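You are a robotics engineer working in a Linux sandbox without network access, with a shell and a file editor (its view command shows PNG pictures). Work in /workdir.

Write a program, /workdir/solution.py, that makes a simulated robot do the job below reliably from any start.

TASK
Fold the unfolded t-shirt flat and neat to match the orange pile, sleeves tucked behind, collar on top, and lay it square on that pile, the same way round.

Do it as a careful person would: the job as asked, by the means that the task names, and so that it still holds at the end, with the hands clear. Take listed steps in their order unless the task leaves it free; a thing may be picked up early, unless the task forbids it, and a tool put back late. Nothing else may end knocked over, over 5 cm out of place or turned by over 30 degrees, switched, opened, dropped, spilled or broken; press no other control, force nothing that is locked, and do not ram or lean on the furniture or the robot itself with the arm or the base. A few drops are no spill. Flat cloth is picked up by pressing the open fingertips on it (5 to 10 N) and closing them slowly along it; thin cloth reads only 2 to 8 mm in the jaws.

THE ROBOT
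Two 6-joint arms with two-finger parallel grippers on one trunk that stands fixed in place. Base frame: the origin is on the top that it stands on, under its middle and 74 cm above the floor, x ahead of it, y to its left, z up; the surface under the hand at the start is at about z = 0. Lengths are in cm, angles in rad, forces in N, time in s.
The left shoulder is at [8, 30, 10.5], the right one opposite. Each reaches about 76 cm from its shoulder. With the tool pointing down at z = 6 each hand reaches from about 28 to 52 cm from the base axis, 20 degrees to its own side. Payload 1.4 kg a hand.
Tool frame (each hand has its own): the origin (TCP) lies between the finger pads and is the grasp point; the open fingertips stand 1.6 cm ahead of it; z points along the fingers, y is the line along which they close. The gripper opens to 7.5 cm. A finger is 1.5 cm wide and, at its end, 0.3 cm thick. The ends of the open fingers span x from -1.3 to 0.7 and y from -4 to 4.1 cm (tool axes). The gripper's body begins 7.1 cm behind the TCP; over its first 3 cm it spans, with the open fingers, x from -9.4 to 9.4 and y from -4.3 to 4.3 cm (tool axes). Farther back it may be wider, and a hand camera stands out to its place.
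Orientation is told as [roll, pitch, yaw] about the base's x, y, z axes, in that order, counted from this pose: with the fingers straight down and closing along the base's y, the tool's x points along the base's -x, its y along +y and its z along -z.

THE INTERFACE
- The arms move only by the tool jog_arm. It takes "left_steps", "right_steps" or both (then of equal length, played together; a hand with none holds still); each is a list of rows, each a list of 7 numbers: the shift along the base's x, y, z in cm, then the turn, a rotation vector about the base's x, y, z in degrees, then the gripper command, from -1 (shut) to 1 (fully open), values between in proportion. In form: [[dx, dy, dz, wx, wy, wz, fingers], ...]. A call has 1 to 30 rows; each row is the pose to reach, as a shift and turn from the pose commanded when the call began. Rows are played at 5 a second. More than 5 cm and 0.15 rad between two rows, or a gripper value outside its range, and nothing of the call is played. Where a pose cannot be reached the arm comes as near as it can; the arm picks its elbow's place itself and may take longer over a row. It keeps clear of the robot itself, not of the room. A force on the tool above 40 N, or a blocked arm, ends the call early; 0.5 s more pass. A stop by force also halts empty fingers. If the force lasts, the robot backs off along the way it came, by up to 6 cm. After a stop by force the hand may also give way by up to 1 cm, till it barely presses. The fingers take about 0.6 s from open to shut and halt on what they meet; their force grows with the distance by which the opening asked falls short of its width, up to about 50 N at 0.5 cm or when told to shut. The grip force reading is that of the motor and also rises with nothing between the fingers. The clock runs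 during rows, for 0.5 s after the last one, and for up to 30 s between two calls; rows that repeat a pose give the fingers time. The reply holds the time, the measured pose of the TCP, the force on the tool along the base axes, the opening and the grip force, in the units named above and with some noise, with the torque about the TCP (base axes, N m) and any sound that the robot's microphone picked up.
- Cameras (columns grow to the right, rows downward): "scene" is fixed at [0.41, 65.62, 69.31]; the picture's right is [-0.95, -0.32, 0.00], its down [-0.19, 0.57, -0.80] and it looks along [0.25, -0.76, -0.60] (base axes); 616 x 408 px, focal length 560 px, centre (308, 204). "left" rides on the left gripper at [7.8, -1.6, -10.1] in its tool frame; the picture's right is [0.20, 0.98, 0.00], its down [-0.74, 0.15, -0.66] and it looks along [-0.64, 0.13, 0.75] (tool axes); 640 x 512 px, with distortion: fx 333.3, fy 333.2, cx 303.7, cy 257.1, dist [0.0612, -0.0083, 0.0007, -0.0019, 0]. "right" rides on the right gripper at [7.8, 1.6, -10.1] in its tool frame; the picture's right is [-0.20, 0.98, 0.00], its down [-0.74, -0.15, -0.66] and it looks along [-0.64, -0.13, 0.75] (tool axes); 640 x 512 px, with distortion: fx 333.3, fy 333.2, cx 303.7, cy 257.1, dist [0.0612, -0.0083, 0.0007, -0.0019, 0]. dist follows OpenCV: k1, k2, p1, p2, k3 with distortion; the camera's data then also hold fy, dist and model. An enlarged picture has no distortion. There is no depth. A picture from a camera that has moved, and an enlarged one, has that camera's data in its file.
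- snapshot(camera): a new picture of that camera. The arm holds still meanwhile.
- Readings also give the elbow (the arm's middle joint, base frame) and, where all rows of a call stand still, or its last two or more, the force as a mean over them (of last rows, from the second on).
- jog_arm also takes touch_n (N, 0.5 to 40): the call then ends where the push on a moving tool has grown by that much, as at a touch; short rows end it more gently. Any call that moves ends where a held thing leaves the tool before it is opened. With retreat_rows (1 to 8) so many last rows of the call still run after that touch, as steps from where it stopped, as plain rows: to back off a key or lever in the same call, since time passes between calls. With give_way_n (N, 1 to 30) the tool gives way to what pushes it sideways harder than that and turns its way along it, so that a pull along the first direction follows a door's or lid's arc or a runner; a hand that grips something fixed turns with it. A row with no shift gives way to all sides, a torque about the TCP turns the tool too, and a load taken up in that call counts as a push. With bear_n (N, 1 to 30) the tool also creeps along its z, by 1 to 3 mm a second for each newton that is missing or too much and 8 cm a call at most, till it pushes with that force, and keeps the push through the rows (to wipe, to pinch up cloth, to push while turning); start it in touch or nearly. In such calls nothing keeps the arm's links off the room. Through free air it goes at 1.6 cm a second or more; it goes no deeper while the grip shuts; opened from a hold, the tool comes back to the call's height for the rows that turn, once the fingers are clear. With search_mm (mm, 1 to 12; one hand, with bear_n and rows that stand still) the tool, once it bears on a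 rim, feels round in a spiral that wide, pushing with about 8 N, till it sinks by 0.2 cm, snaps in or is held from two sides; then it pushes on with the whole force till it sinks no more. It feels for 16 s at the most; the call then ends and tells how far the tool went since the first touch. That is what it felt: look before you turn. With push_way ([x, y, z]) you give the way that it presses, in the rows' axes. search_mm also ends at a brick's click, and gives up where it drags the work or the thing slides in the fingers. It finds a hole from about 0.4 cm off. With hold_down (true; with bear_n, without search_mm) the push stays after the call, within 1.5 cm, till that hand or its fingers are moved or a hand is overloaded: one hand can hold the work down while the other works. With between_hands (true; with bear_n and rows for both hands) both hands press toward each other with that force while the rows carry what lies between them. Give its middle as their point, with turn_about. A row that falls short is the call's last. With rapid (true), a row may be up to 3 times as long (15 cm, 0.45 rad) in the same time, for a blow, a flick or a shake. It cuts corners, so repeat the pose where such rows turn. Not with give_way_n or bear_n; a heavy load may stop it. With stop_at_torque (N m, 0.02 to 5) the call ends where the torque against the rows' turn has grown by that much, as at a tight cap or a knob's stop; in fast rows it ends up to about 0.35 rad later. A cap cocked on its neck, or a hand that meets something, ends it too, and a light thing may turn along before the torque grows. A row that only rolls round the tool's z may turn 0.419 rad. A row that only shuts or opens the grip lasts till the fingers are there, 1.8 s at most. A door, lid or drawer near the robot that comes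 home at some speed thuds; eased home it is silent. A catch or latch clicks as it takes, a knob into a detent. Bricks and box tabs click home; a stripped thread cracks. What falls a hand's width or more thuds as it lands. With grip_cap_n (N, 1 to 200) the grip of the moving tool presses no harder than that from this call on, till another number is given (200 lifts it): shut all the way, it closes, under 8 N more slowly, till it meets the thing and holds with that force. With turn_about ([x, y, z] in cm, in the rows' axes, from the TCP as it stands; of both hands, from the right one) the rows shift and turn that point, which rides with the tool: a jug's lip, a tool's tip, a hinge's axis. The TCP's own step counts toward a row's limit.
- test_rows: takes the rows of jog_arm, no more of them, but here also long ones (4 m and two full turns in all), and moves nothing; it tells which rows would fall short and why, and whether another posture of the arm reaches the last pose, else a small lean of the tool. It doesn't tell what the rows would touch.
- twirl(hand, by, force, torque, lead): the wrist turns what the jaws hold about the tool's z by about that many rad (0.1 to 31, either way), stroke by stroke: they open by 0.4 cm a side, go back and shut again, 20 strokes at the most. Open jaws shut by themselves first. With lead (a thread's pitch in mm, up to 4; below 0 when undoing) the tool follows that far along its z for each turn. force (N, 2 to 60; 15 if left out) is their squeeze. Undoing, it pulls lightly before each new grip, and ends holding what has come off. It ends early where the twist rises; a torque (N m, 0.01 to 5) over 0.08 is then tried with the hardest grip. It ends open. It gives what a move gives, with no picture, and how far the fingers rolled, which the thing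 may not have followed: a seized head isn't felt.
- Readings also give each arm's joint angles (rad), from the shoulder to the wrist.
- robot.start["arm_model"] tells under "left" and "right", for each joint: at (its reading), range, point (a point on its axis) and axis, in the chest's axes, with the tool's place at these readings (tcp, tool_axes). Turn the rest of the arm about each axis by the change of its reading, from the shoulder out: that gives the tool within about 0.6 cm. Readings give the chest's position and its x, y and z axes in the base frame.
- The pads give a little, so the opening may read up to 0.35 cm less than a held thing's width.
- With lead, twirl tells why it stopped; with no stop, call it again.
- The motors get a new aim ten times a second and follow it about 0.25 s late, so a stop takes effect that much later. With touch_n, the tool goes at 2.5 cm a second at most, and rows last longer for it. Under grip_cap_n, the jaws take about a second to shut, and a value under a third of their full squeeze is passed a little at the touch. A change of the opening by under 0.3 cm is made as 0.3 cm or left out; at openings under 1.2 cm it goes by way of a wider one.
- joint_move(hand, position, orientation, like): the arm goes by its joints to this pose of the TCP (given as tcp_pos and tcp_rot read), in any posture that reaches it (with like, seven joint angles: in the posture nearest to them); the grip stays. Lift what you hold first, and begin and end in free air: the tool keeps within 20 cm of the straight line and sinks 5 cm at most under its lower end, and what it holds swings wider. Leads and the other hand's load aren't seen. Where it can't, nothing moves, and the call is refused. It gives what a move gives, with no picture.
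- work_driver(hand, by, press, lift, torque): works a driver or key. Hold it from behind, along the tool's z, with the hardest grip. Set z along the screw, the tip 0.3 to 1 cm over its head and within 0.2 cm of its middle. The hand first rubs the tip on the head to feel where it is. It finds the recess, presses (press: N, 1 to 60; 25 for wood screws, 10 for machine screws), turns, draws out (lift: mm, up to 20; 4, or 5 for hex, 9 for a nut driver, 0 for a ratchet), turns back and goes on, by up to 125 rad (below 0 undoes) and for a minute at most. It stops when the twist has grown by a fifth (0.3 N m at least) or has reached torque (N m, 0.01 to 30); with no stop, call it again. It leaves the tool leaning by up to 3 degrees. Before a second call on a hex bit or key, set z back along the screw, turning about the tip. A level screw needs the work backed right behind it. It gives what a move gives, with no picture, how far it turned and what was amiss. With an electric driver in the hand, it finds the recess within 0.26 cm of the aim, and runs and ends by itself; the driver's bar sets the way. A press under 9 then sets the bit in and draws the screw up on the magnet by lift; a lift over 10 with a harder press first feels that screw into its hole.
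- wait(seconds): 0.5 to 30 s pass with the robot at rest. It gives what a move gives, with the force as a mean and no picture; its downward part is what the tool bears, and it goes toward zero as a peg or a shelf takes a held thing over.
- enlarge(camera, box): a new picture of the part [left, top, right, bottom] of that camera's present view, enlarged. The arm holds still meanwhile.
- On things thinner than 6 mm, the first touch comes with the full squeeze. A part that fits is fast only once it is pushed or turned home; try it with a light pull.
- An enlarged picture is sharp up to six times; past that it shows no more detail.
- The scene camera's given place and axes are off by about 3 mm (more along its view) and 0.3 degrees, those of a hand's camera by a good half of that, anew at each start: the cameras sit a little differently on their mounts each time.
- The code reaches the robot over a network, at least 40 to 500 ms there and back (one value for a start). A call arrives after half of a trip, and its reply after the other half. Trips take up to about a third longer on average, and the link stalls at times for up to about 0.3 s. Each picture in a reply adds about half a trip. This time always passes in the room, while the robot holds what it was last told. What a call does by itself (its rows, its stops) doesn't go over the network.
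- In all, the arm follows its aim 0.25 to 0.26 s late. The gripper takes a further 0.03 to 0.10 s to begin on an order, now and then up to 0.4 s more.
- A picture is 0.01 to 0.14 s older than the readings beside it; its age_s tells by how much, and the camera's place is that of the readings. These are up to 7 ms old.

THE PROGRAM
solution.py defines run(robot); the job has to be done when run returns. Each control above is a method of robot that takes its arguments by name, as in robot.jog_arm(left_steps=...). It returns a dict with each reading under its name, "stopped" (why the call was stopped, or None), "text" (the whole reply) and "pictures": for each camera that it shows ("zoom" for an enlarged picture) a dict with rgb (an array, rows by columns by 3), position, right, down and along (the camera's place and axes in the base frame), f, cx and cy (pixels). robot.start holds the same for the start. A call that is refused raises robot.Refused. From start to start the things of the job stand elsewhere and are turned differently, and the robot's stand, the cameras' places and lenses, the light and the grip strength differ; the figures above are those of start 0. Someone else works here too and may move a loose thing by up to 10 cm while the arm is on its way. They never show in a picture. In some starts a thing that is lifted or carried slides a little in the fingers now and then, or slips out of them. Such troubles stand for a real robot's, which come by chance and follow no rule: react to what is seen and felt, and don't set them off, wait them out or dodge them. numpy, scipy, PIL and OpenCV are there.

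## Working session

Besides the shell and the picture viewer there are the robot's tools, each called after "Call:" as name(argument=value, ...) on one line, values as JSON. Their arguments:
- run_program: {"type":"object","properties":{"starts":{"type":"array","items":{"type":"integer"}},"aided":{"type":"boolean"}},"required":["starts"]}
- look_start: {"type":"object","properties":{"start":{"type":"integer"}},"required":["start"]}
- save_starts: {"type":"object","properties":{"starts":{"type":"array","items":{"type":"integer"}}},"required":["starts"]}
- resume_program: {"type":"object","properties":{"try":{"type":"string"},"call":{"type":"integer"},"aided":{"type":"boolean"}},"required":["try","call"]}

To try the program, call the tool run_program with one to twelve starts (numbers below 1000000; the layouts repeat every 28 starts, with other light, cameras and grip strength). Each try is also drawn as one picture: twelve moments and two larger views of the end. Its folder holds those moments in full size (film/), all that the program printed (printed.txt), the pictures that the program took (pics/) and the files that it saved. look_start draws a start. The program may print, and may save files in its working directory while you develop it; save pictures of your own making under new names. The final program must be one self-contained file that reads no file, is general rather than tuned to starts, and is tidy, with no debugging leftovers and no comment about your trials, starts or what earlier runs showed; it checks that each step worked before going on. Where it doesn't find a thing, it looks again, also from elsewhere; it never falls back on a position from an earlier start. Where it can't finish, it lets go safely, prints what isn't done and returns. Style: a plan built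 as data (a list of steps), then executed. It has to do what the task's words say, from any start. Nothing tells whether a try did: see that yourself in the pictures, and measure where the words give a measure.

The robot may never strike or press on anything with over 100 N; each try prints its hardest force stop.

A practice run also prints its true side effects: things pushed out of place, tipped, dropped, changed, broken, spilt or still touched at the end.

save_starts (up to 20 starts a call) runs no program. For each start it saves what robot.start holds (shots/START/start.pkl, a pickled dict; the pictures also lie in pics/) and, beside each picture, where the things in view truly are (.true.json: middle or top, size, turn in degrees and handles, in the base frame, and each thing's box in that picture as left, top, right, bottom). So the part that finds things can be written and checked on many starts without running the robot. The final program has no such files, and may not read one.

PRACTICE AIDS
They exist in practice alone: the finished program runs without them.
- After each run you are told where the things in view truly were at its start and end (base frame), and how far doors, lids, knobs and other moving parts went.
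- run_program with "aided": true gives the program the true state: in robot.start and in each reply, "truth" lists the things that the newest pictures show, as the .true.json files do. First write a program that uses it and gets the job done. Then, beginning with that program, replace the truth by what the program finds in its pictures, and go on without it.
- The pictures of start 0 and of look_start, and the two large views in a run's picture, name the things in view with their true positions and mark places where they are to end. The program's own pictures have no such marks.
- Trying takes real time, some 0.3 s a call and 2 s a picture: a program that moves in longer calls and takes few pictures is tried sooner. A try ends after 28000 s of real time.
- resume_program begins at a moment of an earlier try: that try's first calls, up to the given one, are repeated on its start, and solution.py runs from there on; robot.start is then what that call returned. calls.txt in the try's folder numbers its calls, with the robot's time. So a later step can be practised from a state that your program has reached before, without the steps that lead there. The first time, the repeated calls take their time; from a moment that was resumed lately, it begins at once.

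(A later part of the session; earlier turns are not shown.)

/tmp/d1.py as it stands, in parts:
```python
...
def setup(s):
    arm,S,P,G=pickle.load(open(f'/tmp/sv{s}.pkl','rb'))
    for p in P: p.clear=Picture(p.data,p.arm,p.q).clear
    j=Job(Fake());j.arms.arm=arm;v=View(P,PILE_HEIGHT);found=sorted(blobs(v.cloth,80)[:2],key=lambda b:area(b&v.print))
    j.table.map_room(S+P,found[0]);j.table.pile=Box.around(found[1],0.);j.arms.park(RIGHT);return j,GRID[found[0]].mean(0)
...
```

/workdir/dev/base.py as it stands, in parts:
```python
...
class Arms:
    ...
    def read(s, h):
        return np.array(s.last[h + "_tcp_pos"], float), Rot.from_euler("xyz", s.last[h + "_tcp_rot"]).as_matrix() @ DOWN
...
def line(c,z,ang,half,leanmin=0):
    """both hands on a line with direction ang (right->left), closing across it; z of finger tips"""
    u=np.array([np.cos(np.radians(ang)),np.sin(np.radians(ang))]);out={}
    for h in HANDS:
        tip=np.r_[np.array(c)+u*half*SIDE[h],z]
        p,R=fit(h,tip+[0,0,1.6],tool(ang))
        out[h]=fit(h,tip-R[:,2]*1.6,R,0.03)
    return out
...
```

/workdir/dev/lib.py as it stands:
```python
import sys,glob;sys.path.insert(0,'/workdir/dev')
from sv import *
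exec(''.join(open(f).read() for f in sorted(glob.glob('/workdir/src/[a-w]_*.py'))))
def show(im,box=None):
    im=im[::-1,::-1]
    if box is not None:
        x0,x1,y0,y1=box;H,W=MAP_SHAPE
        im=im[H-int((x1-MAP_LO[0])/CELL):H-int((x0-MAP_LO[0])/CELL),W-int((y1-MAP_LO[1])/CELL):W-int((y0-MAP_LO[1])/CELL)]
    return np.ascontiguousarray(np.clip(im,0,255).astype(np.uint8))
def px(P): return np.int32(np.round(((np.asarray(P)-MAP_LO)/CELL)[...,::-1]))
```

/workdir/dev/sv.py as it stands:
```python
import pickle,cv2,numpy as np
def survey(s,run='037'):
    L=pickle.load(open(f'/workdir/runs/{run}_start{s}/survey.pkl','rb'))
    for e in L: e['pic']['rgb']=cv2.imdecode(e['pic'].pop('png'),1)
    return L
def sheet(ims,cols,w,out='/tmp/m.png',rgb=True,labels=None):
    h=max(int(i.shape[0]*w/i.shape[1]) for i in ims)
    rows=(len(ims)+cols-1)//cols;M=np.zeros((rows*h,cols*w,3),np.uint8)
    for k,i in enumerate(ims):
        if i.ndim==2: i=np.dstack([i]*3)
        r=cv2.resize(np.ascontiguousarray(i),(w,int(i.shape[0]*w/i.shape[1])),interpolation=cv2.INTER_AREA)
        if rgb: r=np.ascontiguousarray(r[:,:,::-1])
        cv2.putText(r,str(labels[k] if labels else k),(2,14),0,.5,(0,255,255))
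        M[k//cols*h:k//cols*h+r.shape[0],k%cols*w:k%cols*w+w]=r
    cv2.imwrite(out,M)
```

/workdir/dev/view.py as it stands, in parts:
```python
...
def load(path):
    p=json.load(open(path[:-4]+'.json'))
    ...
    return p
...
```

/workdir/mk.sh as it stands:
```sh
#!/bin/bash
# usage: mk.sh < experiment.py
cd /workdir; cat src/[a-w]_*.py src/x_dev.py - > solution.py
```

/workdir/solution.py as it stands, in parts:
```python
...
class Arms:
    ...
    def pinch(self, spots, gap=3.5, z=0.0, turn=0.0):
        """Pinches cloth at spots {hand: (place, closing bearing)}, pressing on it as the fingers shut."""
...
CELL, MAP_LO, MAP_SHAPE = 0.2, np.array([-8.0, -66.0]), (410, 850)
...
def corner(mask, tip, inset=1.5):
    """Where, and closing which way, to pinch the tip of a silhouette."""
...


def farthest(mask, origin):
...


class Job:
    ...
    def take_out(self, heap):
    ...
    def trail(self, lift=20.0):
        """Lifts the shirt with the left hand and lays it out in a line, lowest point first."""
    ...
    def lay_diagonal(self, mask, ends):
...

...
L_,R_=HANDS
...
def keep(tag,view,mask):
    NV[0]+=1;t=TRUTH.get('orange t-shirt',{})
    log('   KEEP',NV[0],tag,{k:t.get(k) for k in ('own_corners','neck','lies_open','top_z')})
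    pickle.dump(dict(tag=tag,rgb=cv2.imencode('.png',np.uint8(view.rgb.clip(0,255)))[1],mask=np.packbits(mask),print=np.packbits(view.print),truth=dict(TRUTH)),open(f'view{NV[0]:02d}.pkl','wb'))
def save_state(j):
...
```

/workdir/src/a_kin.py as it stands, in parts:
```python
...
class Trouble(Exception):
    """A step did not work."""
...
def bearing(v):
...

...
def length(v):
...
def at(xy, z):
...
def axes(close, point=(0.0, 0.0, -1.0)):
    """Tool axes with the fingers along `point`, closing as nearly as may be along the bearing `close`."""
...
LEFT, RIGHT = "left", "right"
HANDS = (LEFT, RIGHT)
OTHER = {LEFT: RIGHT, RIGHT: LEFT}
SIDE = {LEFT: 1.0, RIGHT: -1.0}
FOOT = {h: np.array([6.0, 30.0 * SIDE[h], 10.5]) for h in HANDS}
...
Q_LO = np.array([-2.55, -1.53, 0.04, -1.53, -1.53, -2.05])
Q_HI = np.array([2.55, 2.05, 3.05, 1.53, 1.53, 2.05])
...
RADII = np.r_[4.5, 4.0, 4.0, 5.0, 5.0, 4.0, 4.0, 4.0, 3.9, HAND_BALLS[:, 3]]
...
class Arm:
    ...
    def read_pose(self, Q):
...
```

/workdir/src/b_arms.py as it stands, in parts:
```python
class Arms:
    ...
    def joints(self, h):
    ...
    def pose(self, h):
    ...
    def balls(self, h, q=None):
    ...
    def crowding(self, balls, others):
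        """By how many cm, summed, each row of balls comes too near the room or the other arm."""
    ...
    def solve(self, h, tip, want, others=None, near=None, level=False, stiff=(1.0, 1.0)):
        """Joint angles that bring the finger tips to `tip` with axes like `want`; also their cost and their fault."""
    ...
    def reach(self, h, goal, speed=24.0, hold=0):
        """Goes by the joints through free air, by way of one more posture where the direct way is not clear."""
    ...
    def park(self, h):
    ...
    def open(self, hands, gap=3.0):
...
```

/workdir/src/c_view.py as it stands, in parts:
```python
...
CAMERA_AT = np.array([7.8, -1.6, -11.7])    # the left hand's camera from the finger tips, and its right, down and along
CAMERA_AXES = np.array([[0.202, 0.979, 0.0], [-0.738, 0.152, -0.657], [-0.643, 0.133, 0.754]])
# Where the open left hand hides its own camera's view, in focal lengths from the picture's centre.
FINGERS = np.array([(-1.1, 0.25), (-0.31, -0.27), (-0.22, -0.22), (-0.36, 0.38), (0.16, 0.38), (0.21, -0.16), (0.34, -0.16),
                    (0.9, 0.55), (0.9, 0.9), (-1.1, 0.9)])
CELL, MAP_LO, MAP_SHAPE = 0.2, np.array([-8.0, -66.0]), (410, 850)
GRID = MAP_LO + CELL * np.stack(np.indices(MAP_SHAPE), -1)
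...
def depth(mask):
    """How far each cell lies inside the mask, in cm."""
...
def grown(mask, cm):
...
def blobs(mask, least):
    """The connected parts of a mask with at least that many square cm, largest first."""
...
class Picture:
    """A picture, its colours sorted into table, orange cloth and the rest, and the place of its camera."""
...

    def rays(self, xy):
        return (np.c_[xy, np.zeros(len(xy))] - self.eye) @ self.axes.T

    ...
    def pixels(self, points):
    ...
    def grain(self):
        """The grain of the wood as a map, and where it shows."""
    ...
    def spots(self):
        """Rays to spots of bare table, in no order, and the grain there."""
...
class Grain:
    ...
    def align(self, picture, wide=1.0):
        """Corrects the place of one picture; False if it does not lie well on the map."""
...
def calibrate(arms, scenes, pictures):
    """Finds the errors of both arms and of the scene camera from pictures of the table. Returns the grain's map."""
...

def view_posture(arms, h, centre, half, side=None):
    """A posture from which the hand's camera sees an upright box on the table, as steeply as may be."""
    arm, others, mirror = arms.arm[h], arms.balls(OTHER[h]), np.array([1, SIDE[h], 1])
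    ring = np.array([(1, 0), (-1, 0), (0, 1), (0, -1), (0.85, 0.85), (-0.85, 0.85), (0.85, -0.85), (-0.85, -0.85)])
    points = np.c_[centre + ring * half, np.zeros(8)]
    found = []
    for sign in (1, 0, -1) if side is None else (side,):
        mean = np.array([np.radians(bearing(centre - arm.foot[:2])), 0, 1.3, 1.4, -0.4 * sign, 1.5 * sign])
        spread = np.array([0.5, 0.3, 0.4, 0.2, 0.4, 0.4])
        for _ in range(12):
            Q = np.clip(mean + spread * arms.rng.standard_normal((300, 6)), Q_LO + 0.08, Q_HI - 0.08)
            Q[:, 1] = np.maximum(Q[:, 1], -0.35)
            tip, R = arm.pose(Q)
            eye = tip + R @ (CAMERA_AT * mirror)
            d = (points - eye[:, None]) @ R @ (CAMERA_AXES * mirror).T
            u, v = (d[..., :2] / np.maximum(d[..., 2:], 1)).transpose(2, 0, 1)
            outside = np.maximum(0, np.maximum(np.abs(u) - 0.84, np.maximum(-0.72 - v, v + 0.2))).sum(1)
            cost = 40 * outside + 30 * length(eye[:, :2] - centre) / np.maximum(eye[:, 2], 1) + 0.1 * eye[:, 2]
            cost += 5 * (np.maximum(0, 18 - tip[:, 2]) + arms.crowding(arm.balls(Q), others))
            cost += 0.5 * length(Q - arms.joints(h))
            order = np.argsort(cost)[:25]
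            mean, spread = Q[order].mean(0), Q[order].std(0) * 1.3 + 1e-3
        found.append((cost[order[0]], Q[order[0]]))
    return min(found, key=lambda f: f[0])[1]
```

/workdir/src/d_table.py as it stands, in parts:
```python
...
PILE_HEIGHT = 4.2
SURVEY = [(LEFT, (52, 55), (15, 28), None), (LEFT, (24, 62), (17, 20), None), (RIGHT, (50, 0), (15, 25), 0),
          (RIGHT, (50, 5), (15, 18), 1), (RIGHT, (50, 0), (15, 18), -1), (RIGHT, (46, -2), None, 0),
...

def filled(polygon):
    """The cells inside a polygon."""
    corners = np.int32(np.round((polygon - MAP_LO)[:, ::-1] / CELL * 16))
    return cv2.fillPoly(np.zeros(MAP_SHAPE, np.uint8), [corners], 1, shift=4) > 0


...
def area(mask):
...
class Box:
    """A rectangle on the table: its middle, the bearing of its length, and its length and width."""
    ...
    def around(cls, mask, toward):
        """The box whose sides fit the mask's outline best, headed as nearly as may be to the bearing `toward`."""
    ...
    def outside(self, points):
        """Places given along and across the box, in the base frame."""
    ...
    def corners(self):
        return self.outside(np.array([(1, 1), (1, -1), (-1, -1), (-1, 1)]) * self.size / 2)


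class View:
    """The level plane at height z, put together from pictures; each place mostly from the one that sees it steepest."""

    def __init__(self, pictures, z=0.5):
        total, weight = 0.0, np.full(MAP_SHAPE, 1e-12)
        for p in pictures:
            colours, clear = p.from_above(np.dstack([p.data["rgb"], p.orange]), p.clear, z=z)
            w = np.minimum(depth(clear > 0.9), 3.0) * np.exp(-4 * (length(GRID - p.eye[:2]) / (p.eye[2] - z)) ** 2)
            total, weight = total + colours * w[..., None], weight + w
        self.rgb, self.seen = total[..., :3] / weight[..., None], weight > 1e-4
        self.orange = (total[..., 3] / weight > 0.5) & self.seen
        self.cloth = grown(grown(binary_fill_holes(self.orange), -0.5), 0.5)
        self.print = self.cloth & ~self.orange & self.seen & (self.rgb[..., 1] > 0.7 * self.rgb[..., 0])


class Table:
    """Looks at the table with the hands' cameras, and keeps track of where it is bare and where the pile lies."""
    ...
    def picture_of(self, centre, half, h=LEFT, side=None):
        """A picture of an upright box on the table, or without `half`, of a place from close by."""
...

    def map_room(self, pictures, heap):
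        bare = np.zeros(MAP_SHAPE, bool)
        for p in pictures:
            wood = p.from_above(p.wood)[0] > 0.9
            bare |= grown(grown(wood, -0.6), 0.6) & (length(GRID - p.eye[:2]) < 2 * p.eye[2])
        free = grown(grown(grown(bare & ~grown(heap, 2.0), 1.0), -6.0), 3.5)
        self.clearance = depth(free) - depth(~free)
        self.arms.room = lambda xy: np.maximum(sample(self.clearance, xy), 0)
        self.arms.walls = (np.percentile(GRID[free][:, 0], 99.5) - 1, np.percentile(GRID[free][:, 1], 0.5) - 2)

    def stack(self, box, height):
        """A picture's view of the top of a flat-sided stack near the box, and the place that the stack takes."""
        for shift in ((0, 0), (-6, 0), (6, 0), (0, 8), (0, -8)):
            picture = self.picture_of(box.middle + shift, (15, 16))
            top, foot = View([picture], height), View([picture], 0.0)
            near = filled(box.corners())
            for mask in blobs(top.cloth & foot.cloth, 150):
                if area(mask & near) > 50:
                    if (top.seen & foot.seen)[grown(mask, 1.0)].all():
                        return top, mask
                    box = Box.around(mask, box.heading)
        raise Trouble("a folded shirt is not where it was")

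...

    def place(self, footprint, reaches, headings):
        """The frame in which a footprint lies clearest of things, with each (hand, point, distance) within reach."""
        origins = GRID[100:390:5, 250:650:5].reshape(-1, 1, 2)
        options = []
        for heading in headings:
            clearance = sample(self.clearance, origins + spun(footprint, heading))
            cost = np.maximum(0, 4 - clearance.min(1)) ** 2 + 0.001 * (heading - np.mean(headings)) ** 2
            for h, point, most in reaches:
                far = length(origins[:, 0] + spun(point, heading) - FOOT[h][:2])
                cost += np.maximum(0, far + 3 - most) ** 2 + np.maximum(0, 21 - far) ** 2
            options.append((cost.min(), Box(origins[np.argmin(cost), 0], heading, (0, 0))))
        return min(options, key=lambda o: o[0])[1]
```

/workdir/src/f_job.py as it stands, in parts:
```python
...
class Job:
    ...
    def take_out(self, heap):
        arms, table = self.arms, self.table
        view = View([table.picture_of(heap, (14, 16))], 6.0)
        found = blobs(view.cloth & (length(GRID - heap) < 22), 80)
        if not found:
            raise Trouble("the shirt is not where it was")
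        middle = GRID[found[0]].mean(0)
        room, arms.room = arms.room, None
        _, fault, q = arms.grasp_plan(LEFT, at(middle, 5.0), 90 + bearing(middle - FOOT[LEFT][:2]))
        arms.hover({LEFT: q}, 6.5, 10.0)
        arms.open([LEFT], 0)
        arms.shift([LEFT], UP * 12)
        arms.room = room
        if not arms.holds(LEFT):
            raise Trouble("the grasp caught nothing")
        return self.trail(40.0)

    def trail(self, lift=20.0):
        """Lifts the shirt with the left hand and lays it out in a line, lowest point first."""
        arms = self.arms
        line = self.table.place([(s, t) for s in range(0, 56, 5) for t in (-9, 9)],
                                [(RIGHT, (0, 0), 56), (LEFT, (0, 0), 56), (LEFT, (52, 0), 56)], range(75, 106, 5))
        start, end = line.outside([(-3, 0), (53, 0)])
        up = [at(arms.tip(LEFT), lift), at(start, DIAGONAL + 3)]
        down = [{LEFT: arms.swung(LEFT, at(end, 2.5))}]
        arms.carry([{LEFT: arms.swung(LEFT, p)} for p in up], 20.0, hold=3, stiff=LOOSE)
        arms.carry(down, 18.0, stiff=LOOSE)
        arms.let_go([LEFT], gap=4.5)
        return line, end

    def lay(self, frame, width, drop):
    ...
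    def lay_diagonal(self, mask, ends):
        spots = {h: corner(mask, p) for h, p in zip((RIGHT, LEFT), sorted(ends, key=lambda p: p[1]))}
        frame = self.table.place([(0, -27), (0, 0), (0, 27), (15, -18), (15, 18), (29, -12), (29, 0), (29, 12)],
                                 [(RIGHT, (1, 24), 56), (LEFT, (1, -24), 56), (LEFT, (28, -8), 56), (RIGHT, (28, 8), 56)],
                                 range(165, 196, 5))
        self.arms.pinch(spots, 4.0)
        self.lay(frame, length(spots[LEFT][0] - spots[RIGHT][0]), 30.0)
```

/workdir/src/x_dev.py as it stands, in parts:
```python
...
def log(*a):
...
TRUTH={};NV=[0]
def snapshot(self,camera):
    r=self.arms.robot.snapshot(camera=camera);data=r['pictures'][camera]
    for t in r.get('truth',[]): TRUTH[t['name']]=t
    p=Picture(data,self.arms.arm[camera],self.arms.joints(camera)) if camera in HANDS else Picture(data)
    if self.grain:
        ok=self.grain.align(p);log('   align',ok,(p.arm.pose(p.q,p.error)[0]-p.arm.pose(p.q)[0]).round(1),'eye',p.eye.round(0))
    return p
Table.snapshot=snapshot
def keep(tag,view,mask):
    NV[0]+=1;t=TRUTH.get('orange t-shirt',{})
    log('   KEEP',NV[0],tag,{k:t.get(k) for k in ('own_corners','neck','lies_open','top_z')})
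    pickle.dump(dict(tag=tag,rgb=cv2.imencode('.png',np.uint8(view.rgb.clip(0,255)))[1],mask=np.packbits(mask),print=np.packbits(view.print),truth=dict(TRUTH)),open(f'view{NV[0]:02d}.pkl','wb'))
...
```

View /tmp/m.png

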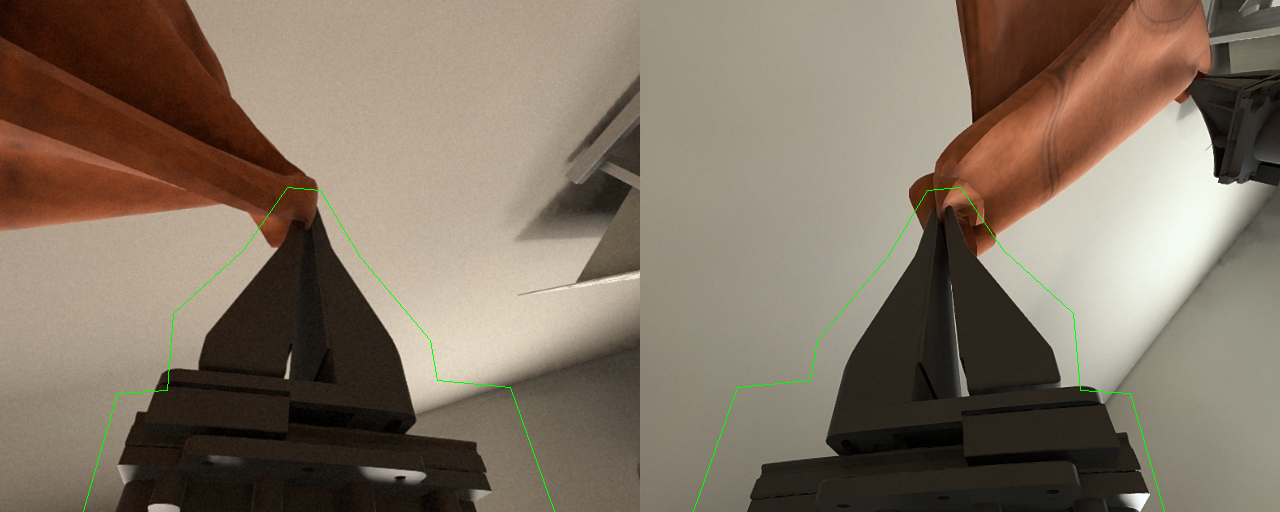

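```bash
cd /workdir; python3 - <<'E'
p='src/c_view.py';s=open(p).read()
a=s.index('# Where the open left');b=s.index('CELL, MAP_LO,')
s=s[:a]+'''# Where the nearly shut left hand hides its own camera's view, in focal lengths from the picture's centre.
FINGERS = np.array([(-0.09, -0.21), (0.09, -0.21), (0.46, 0.24), (0.48, 0.44), (0.68, 0.5), (0.75, 0.9), (-0.75, 0.9),
                    (-0.66, 0.5), (-0.53, 0.3), (-0.45, 0.17)])
LOOKING_GAP = 1.3
'''+s[b:]
s=s.replace('''    def rays(self, xy):''','''    def hide(self, balls, radii):
        """Marks the parts of the picture that these balls of the arms hide."""
        for u, v, ahead, r in zip(*self.pixels(balls), (balls - self.eye) @ self.axes[2], radii):
            if ahead > 2 * r and u != -9:
                cv2.circle(self.clear, (int(u), int(v)), int(self.data["f"] * (r + 1.5) / ahead), 0, -1)

    def rays(self, xy):''')
a=s.index('def view_posture')
s=s[:a]+'''def view_posture(arms, h, places, side=None):
    """A posture from which the hand's camera sees as many of the places on the table as steeply as may be."""
    arm, others, mirror = arms.arm[h], arms.balls(OTHER[h]), np.array([1, SIDE[h], 1])
    points = np.c_[places, np.zeros(len(places))][arms.rng.permutation(len(places))[:80]]
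    window = np.zeros((200, 200), np.uint8)
    window[27:173, 13:187] = 1
    cv2.fillPoly(window, [np.int32(100 + 100 * FINGERS * mirror[1::-1])], 0)
    window = 1 / (1 + np.exp(-(depth(window > 0) - depth(window == 0)) / CELL / 2 + 2))
    found = []
    for sign in (1, 0, -1) if side is None else (side,):
        mean = np.array([np.radians(bearing(places.mean(0) - arm.foot[:2])), 0, 1.3, 1.4, -0.4 * sign, 1.5 * sign])
        spread = np.array([0.5, 0.3, 0.4, 0.2, 0.4, 0.4])
        for _ in range(10):
            Q = np.clip(mean + spread * arms.rng.standard_normal((300, 6)), Q_LO + 0.08, Q_HI - 0.08)
            Q[:, 1] = np.maximum(Q[:, 1], -0.35)
            tip, R = arm.pose(Q)
            rays = points - (tip + R @ (CAMERA_AT * mirror))[:, None]
            d = rays @ R @ (CAMERA_AXES * mirror).T
            u, v = np.clip(100 + 100 * d[..., :2] / np.maximum(d[..., 2:], 1), 0, 199).astype(int).transpose(2, 0, 1)
            slant = length(rays[..., :2]) / np.maximum(-rays[..., 2], 1)
            cost = -100 * (window[v, u] * np.exp(-0.5 * slant ** 2)).mean(1) + 0.5 * length(Q - arms.joints(h))
            cost += 5 * (np.maximum(0, 18 - tip[:, 2]) + arms.crowding(arm.balls(Q), others))
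            order = np.argsort(cost)[:25]
            mean, spread = Q[order].mean(0), Q[order].std(0) * 1.3 + 1e-3
        found.append((cost[order[0]], Q[order[0]]))
    return min(found, key=lambda f: f[0])[1]
'''
open(p,'w').write(s)

p='src/d_table.py';s=open(p).read()
a=s.index('SURVEY = ');b=s.index('def filled')
s=s[:a]+'''# For each picture of the survey: the hand, the middle and size of what it looks at, and the side that its camera is on.
SURVEY = [(LEFT, (52, 55), (30, 56), None), (LEFT, (22, 62), (34, 44), None), (RIGHT, (50, 0), (30, 50), 0),
          (RIGHT, (50, 5), (30, 36), 1), (RIGHT, (50, 0), (30, 36), -1), (RIGHT, (46, -2), None, 0),
          (RIGHT, (22, -14), (28, 50), None), (LEFT, (22, 48), (32, 40), None), (LEFT, (26, 12), (30, 50), None),
          (LEFT, (50, 10), (30, 50), 0), (LEFT, (48, 5), (30, 36), 1), (LEFT, (48, 15), (30, 36), -1),
          (LEFT, (46, 12), None, 0), (LEFT, (46, 12), None, 1), (LEFT, (46, 12), None, -1)]


'''+s[b:]
s=s.replace('''        return self.outside(np.array([(1, 1), (1, -1), (-1, -1), (-1, 1)]) * self.size / 2)
''','''        return self.outside(np.array([(1, 1), (1, -1), (-1, -1), (-1, 1)]) * self.size / 2)

    def cells(self, margin=0.0):
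        return filled(Box(self.middle, self.heading, self.size + 2 * margin).corners())
''')
s=s.replace("weight > 1e-4\n","weight > 3e-3\n")
a=s.index('    def snapshot');b=s.index('    def map_room')
s=s[:a]+'''    def snapshot(self, h):
        arms = self.arms
        picture = Picture(arms.robot.snapshot(camera=h)["pictures"][h], arms.arm[h], arms.joints(h))
        if self.grain:
            self.grain.align(picture)
        picture.hide(np.r_[arms.balls(OTHER[h]), arms.balls(h)[:4]], np.r_[RADII, RADII[:4]])
        return picture

    def picture_from(self, h, q):
        self.arms.gap[h] = LOOKING_GAP
        self.arms.reach(h, q, hold=2)
        return self.snapshot(h)

    def survey(self):
        """Calibrates the arms, maps the bare table, and finds the pile. Returns where the shirt lies."""
        arms, pictures, scenes = self.arms, [], []
        self.grain = None
        for i, (h, middle, size, side) in enumerate(SURVEY):
            if size:
                q = view_posture(arms, h, GRID[Box(middle, 0, size).cells()], side)
            else:
                q = arms.solve(h, at(middle, 17), axes(90 + 80 * side + bearing(middle - FOOT[h][:2])))[0]
            pictures.append(self.picture_from(h, q))
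            if h == RIGHT and SURVEY[i + 1][0] == LEFT:
                arms.park(RIGHT)
            if i % 6 == 1 or i == len(SURVEY) - 1:
                scenes.append(Picture(arms.robot.snapshot(camera="scene")["pictures"]["scene"]))
        self.grain = calibrate([arms.arm[h] for h in HANDS], scenes, pictures)
        view = View(pictures, PILE_HEIGHT)
        found = sorted(blobs(view.cloth, 80)[:2], key=lambda b: area(b & view.print))
        if len(found) < 2:
            raise Trouble("the shirt and the pile are not both in sight")
        self.map_room(scenes + pictures, found[0])
        self.pile = Box.around(found[1], bearing(GRID[found[1]].mean(0) - GRID[found[1] & view.print].mean(0)))
        return GRID[found[0]].mean(0)

'''+s[b:]
a=s.index('    def stack');b=s.index('    def place')
s=s[:a]+'''    def find(self, guess, z, apart_from=None):
        """Takes pictures until the cloth that lies near the cells `guess` is wholly in them.

        Returns their view of the level z, the cloth's silhouette in it, and the pictures."""
        pictures, wanted = [], guess
        for _ in range(6):
            pictures.append(self.picture_from(LEFT, view_posture(self.arms, LEFT, GRID[wanted])))
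            view = View(pictures, z)
            found = blobs(view.cloth if apart_from is None else view.cloth & ~apart_from, 80)
            found = [b for b in found if area(b & grown(guess, 4.0 * len(pictures))) > 40]
            wanted = (grown(found[0], 1.0) if found else grown(guess, 4.0 * len(pictures))) & ~view.seen
            if found and area(wanted) < 0.5:
                return view, found[0], pictures
            wanted = grown(wanted, 3.0) | (guess & ~view.seen) if wanted.any() else guess
        raise Trouble("the cloth that was looked for is not in sight")

    def find_shirt(self, guess, z=0.6):
        return self.find(guess, z, self.pile.cells(3.0))[:2]

    def find_stack(self, guess, height, apart_from=None):
        """A view of the top of a flat-sided stack, and the place that the stack takes."""
        view, top, pictures = self.find(guess.cells(5.0), height, apart_from)
        foot = View(pictures, 0.0)
        return view, blobs(top & (foot.cloth | ~foot.seen), 0)[0]

    def find_pile(self):
        view, mask = self.find_stack(self.pile, PILE_HEIGHT)
        if area(view.print & mask) < 5:
            raise Trouble("the pile's print does not show")
        self.pile = Box.around(mask, bearing(GRID[mask].mean(0) - GRID[view.print & mask].mean(0)))

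'''+s[b:]
open(p,'w').write(s)

p='src/f_job.py';s=open(p).read()
a=s.index('        view = View([table.picture_of(heap');b=s.index('        room, arms.room')
s=s[:a]+'''        middle = GRID[table.find_shirt(length(GRID - heap) < 15, 6.0)[1]].mean(0)
'''+s[b:]
s=s.replace("        return line, end\n","        return Box(line.outside((27, 0)), line.heading, (62, 26)), end\n")
s=s.replace("length(spots[LEFT][0] - spots[RIGHT][0]), 30.0)\n","length(spots[LEFT][0] - spots[RIGHT][0]), 30.0)\n        return Box(frame.outside((13, 0)), frame.heading, (38, 58))\n")
open(p,'w').write(s)

p='src/x_dev.py';s=open(p).read()
a=s.index('def snapshot');b=s.index('def keep')
s=s[:a]+'''_snap=Table.snapshot
def snapshot(self,h):
    rb=self.arms.robot
    class W:
        def snapshot(s,camera):
            r=rb.snapshot(camera=camera)
            for t in r.get('truth',[]): TRUTH[t['name']]=t
            return r
    self.arms.robot=W()
    try: p=_snap(self,h)
    finally: self.arms.robot=rb
    if self.grain: log('   align',(p.arm.pose(p.q,p.error)[0]-p.arm.pose(p.q)[0]).round(1),'eye',p.eye.round(0))
    return p
Table.snapshot=snapshot
'''+s[b:]
open(p,'w').write(s)
E
cat > /tmp/d2.py <<'E'
exec(open('/tmp/d1.py').read().split("if __name__")[0])
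j,heap=setup(0);a=j.arms
d=pickle.load(open('/workdir/shots/0/start.pkl','rb'))['pictures']['left']
def fakepic(q,h=LEFT):
    tip,R=a.arm[h].read_pose(q);ax=CAMERA_AXES@R.T
    p=Picture(dict(d,position=tip+R@CAMERA_AT,right=ax[0],down=ax[1],along=ax[2]),a.arm[h],q)
    p.hide(np.r_[a.balls(OTHER[h]),a.balls(h,q)[:4]],np.r_[RADII,RADII[:4]]);return p
if __name__=='__main__':
  ims=[]
  for c,hf in (((18,65),(15,16)),((26,41),(15,16)),((19,73),(15,16)),((46,22),(14,32)),((36,25),(13,30)),((58,25),(12,32)),((46,28),(24,26)),((20,-24),(14,16)),((42,25),(14,14))):
    t=time.time();q=view_posture(a,LEFT,GRID[Box(c,0,np.array(hf)*2).cells()]);t=time.time()-t;p=fakepic(q);print(c,q.round(1),p.eye.round(),round(t,1))
    im=View([p]).seen[...,None]*np.array([90,90,90.]);cv2.polylines(im,[px(Box(c,0,np.array(hf)*2).corners())],True,(255,0,0),2);cv2.circle(im,tuple(px(p.eye[:2])),6,(0,255,0),-1);ims.append(show(im))
  sheet(ims,3,500)
E
python3 /tmp/d2.py
```

```text
(18, 65) [ 1.9 -0.3  1.2  1.4 -0.5  1.8] [10. 53. 54.] 0.7
(26, 41) [ 0.3 -0.4  1.7  1.4  0.3 -1.9] [21. 50. 40.] 0.3
(19, 73) [ 1.9 -0.1  1.1  1.4 -0.4  2. ] [ 8. 61. 53.] 0.3
(46, 22) [-0.3 -0.2  1.1  1.4 -0.3  1.3] [18. 12. 49.] 0.3
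(36, 25) [-0.4 -0.3  1.2  1.4 -0.2  1.4] [16. 11. 47.] 0.3
(58, 25) [ 0.8 -0.   1.4  1.4 -0.8  2. ] [35. 43. 48.] 0.3
(46, 28) [ 0.4 -0.3  1.3  1.4 -0.4  2. ] [29. 28. 52.] 0.3
(20, -24) [-0.9  0.2  0.7  1.4 -0.3  2. ] [16. -4. 55.] 0.3
(42, 25) [ 0.3 -0.4  1.3  1.4 -0.3  1.9] [27. 25. 53.] 0.3
```

View /tmp/m.png

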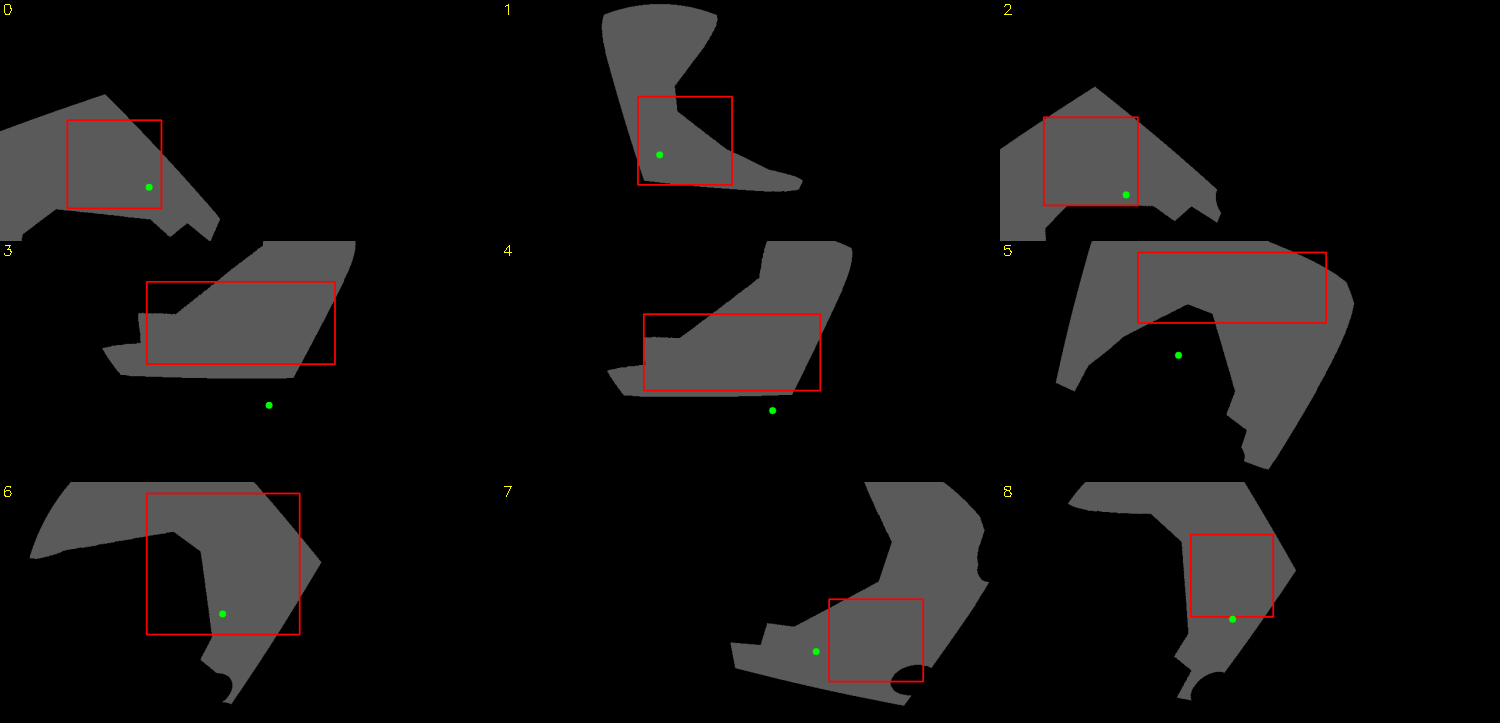

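```bash
cd /workdir; sed -i 's/weight > 3e-3/weight > 0.015/' src/d_table.py
cat > /tmp/e2.py <<'E'
def run(robot):
    j=Job(robot);a=j.arms;T=j.table
    try:
        heap=T.survey();save_state(j);log('pile',T.pile.middle,T.pile.heading,T.pile.size)
        box,end=j.take_out(heap)
        T.find_pile();log('pile',T.pile.middle,T.pile.heading,T.pile.size,TRUTH['folded orange t-shirt']);save_state(j)
        for i in range(4):
            view,mask=T.find_shirt(box.cells());keep('trail',view,mask)
            tip=farthest(mask,end);end=farthest(mask,tip);log('   length',length(tip-end))
            if (length(tip-end)>47 and i>0) or i==3: break
            a.pinch({L_:corner(mask,tip)},4.0);box,end=j.trail()
        box=j.lay_diagonal(mask,[tip,end])
        keep('diag',*T.find_shirt(box.cells()))
    except Trouble as e:
        print('TROUBLE',e);log(traceback.format_exc())
E
./mk.sh < /tmp/e2.py; python3 -c "import solution"; python3 -m pyflakes solution.py 2>/dev/null
cat > dev/kv.py <<'E'
# sheet of kept views: kv.py run [cols] [width] [filter]
import sys;sys.path.insert(0,'/workdir/dev')
from lib import *
def load(f):
    d=pickle.load(open(f,'rb'));d['rgb']=cv2.imdecode(d['rgb'],1)
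    for k in ('mask','print'): d[k]=np.unpackbits(d[k])[:MAP_SHAPE[0]*MAP_SHAPE[1]].reshape(MAP_SHAPE)>0
    d['name']=f.split('/')[-2].replace('_start','/')+':'+f[-6:-4];return d
def draw(d,marks=True,box=None):
    im=d['rgb'].copy();t=d['truth'].get('orange t-shirt')
    if marks and t:
        for k,c in enumerate(t['own_corners']): cv2.circle(im,tuple(px(c[:2])),4,[(0,0,255),(0,200,255),(0,160,0),(150,255,0)][k],-1)
        cv2.circle(im,tuple(px(t['neck'][:2])),4,(255,255,255),-1)
    for P,c in d.get('lines',[]): cv2.polylines(im,[px(P)],False,c)
    if box is None:
        m=(GRID[d['mask']].min(0)+GRID[d['mask']].max(0))/2;x=np.clip(m[0],19,47);box=(x-26.5,x+26.5,m[1]-31,m[1]+31)
    return show(im,box)
if __name__=='__main__':
    F=sorted(f for r in sys.argv[1].split(',') for f in glob.glob(f'/workdir/runs/{r}*/view*.pkl'));D=[load(f) for f in F]
    if len(sys.argv)>4: D=[d for d in D if any(k in d['tag'] for k in sys.argv[4].split(','))]
    sheet([draw(d) for d in D],int(sys.argv[2]),int(sys.argv[3]),labels=[d['name'][4:]+' '+d['tag'] for d in D])
E
```

```text
(no output)
```

Call:
run_program(starts=[27,2,8], aided=true)

```text
start 27: the program ran to its end; ended at 76 s after 38 calls; force stops 0; side effects: none; picture: runs/042_start27/film.png
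truly, at the start (base frame, cm): orange t-shirt middle [20.2, -8.1, 3.9], its own corners (two of the hem, then the upper outer ends) [[21.4, -2.8, 0.5], [22.0, -9.3, 0.6], [23.6, -16.1, 0.5], [15.0, -2.1, 0.5]], the middle of its top edge [21.6, -13.5, 4.5], 17% lying open; red napkin middle [43.3, -31.1, 2.0], its own corners [[35.5, -36.4, 2.3], [51.3, -37.0, 0.7], [51.2, -24.7, 0.5], [35.8, -24.8, 1.0]], 24% lying open; napkin tub middle [43.3, -24.5, 3.0], turned -90.0 degrees; green napkin middle [43.4, -17.8, 2.0], its own corners [[36.3, -26.6, 0.6], [50.9, -25.8, 0.6], [51.2, -12.2, 0.7], [35.4, -12.8, 0.5]], 27% lying open; laundry tub middle [20.6, -8.0, 3.5], turned -81.0 degrees
truly, at the end (base frame, cm): orange t-shirt middle [20.2, -8.1, 3.9], its own corners (two of the hem, then the upper outer ends) [[21.4, -2.8, 0.5], [22.0, -9.3, 0.6], [23.6, -16.1, 0.5], [15.0, -2.1, 0.5]], the middle of its top edge [21.6, -13.5, 4.5], 17% lying open; red napkin middle [43.3, -31.1, 2.0], its own corners [[35.5, -36.4, 2.3], [51.3, -37.0, 0.7], [51.2, -24.7, 0.5], [35.8, -24.8, 1.0]], 24% lying open; napkin tub middle [43.3, -24.5, 3.0], turned -90.0 degrees; green napkin middle [43.4, -17.8, 2.0], its own corners [[36.3, -26.6, 0.6], [50.9, -25.8, 0.6], [51.2, -12.2, 0.7], [35.4, -12.8, 0.5]], 27% lying open; laundry tub middle [20.6, -8.0, 3.5], turned -81.0 degrees
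TROUBLE the hands' pictures do not match the scene camera's

start 2: the program ran to its end; ended at 276 s after 90 calls; force stops 0; side effects: none; picture: runs/042_start2/film.png
truly, at the start (base frame, cm): orange t-shirt middle [21.1, -25.0, 3.9], its own corners (two of the hem, then the upper outer ends) [[23.8, -20.2, 0.5], [22.6, -26.6, 0.6], [22.3, -33.6, 0.5], [17.8, -17.8, 0.5]], the middle of its top edge [21.2, -30.5, 4.5], 17% lying open; green napkin middle [43.4, -37.8, 2.0], its own corners [[36.3, -46.6, 0.6], [50.9, -45.8, 0.6], [51.2, -32.2, 0.7], [35.4, -32.8, 0.5]], 27% lying open; napkin tub middle [43.3, -44.5, 3.0], turned -90.0 degrees; laundry tub middle [21.7, -25.0, 3.5], turned -96.0 degrees; red napkin middle [43.3, -51.1, 2.0], its own corners [[35.5, -56.4, 2.3], [51.3, -57.0, 0.7], [51.2, -44.7, 0.5], [35.8, -44.8, 1.0]], 24% lying open; towel tub middle [43.3, 67.5, 3.0], turned -90.0 degrees; blue tea towel middle [43.7, 67.7, 2.0], its own corners [[51.2, 58.5, 1.2], [47.4, 78.1, 0.5], [35.8, 77.5, 2.2], [35.4, 58.4, 4.4]], 25% lying open
truly, at the end (base frame, cm): orange t-shirt middle [39.1, 6.8, 0.6], its own corners (two of the hem, then the upper outer ends) [[48.6, -18.3, 0.2], [35.5, 2.8, 0.1], [50.1, 30.3, 1.8], [19.4, -5.1, 0.7]], the middle of its top edge [26.6, 19.5, 0.2], 73% lying open; green napkin middle [43.4, -37.8, 2.0], its own corners [[36.3, -46.6, 0.6], [50.9, -45.8, 0.6], [51.2, -32.2, 0.7], [35.4, -32.8, 0.5]], 27% lying open; laundry tub middle [21.7, -25.0, 3.5], turned -96.0 degrees; napkin tub middle [43.3, -44.5, 3.0], turned -90.0 degrees; red napkin middle [43.3, -51.1, 2.0], its own corners [[35.5, -56.4, 2.3], [51.3, -57.0, 0.7], [51.2, -44.7, 0.5], [35.8, -44.8, 1.0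]], 24% lying open

start 8: the program ran to its end; ended at 299 s after 92 calls; force stops 0; side effects: none; picture: runs/042_start8/film.png
truly, at the start (base frame, cm): orange t-shirt middle [19.2, -1.1, 3.9], its own corners (two of the hem, then the upper outer ends) [[20.5, 4.3, 0.5], [21.1, -2.2, 0.6], [22.6, -9.0, 0.5], [14.1, 5.0, 0.5]], the middle of its top edge [20.7, -6.4, 4.5], 17% lying open; red napkin middle [43.3, -31.1, 2.0], its own corners [[35.5, -36.4, 2.3], [51.3, -37.0, 0.7], [51.2, -24.7, 0.5], [35.8, -24.8, 1.0]], 24% lying open; napkin tub middle [43.3, -24.5, 3.0], turned -90.0 degrees; green napkin middle [43.4, -17.8, 2.0], its own corners [[36.3, -26.6, 0.6], [50.9, -25.8, 0.6], [51.2, -12.2, 0.7], [35.4, -12.8, 0.5]], 27% lying open; laundry tub middle [19.7, -0.9, 3.5], turned -81.0 degrees
truly, at the end (base frame, cm): orange t-shirt middle [44.2, 25.1, 0.6], its own corners (two of the hem, then the upper outer ends) [[47.9, -0.2, 1.9], [36.5, 21.0, 1.2], [57.5, 48.0, 2.3], [22.9, 16.1, 0.4]], the middle of its top edge [34.1, 39.6, 0.2], 68% lying open; red napkin middle [43.3, -31.1, 2.0], its own corners [[35.5, -36.4, 2.3], [51.3, -37.0, 0.7], [51.2, -24.7, 0.5], [35.8, -24.8, 1.0]], 24% lying open; napkin tub middle [43.3, -24.5, 3.0], turned -90.0 degrees; green napkin middle [43.4, -17.8, 2.0], its own corners [[36.3, -26.6, 0.6], [50.9, -25.8, 0.6], [51.2, -12.2, 0.7], [35.4, -12.8, 0.5]], 27% lying open; laundry tub middle [19.7, -0.9, 3.5], turned -81.0 degrees
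```

```bash
cd /workdir; grep -h "pile\|length\|>>\|Trouble" runs/042*/log.txt | cut -c1-250; python3 dev/kv.py 042 4 420
```

```text
pile [17.95532032 52.01842077] -3.172590496852897 [20.94331196 17.5623029 ]
pile [17.71302958 51.87634164] -3.3947432649927753 [20.72273853 17.59596328] {'name': 'folded orange t-shirt', 'centre': [19.6, 51.6, 1.0], 'size': [18.9, 22.9, 2.1], 'yaw': -96.0, 'tilt': 0, 'foot_top_z': [-0.2, 2.2]}
   length 28.751347794494784
   length 46.010868281309364
   length 47.75353390064447
    heap=T.survey();save_state(j);log('pile',T.pile.middle,T.pile.heading,T.pile.size)
    raise Trouble("the hands' pictures do not match the scene camera's")
<run_path>.Trouble: the hands' pictures do not match the scene camera's
pile [17.30004649 74.09993163] 0.0007834756711111446 [21.3999837  18.20000011]
pile [17.11179085 74.58175378] 0.3279018577290238 [21.39742905 17.22792096] {'name': 'folded orange t-shirt', 'centre': [19.2, 74.4, 1.0], 'size': [18.9, 22.9, 2.1], 'yaw': -91.0, 'tilt': 0, 'foot_top_z': [-0.2, 2.2]}
   length 26.512638495630725
   length 44.21945273293191
   length 49.89348654884723
```

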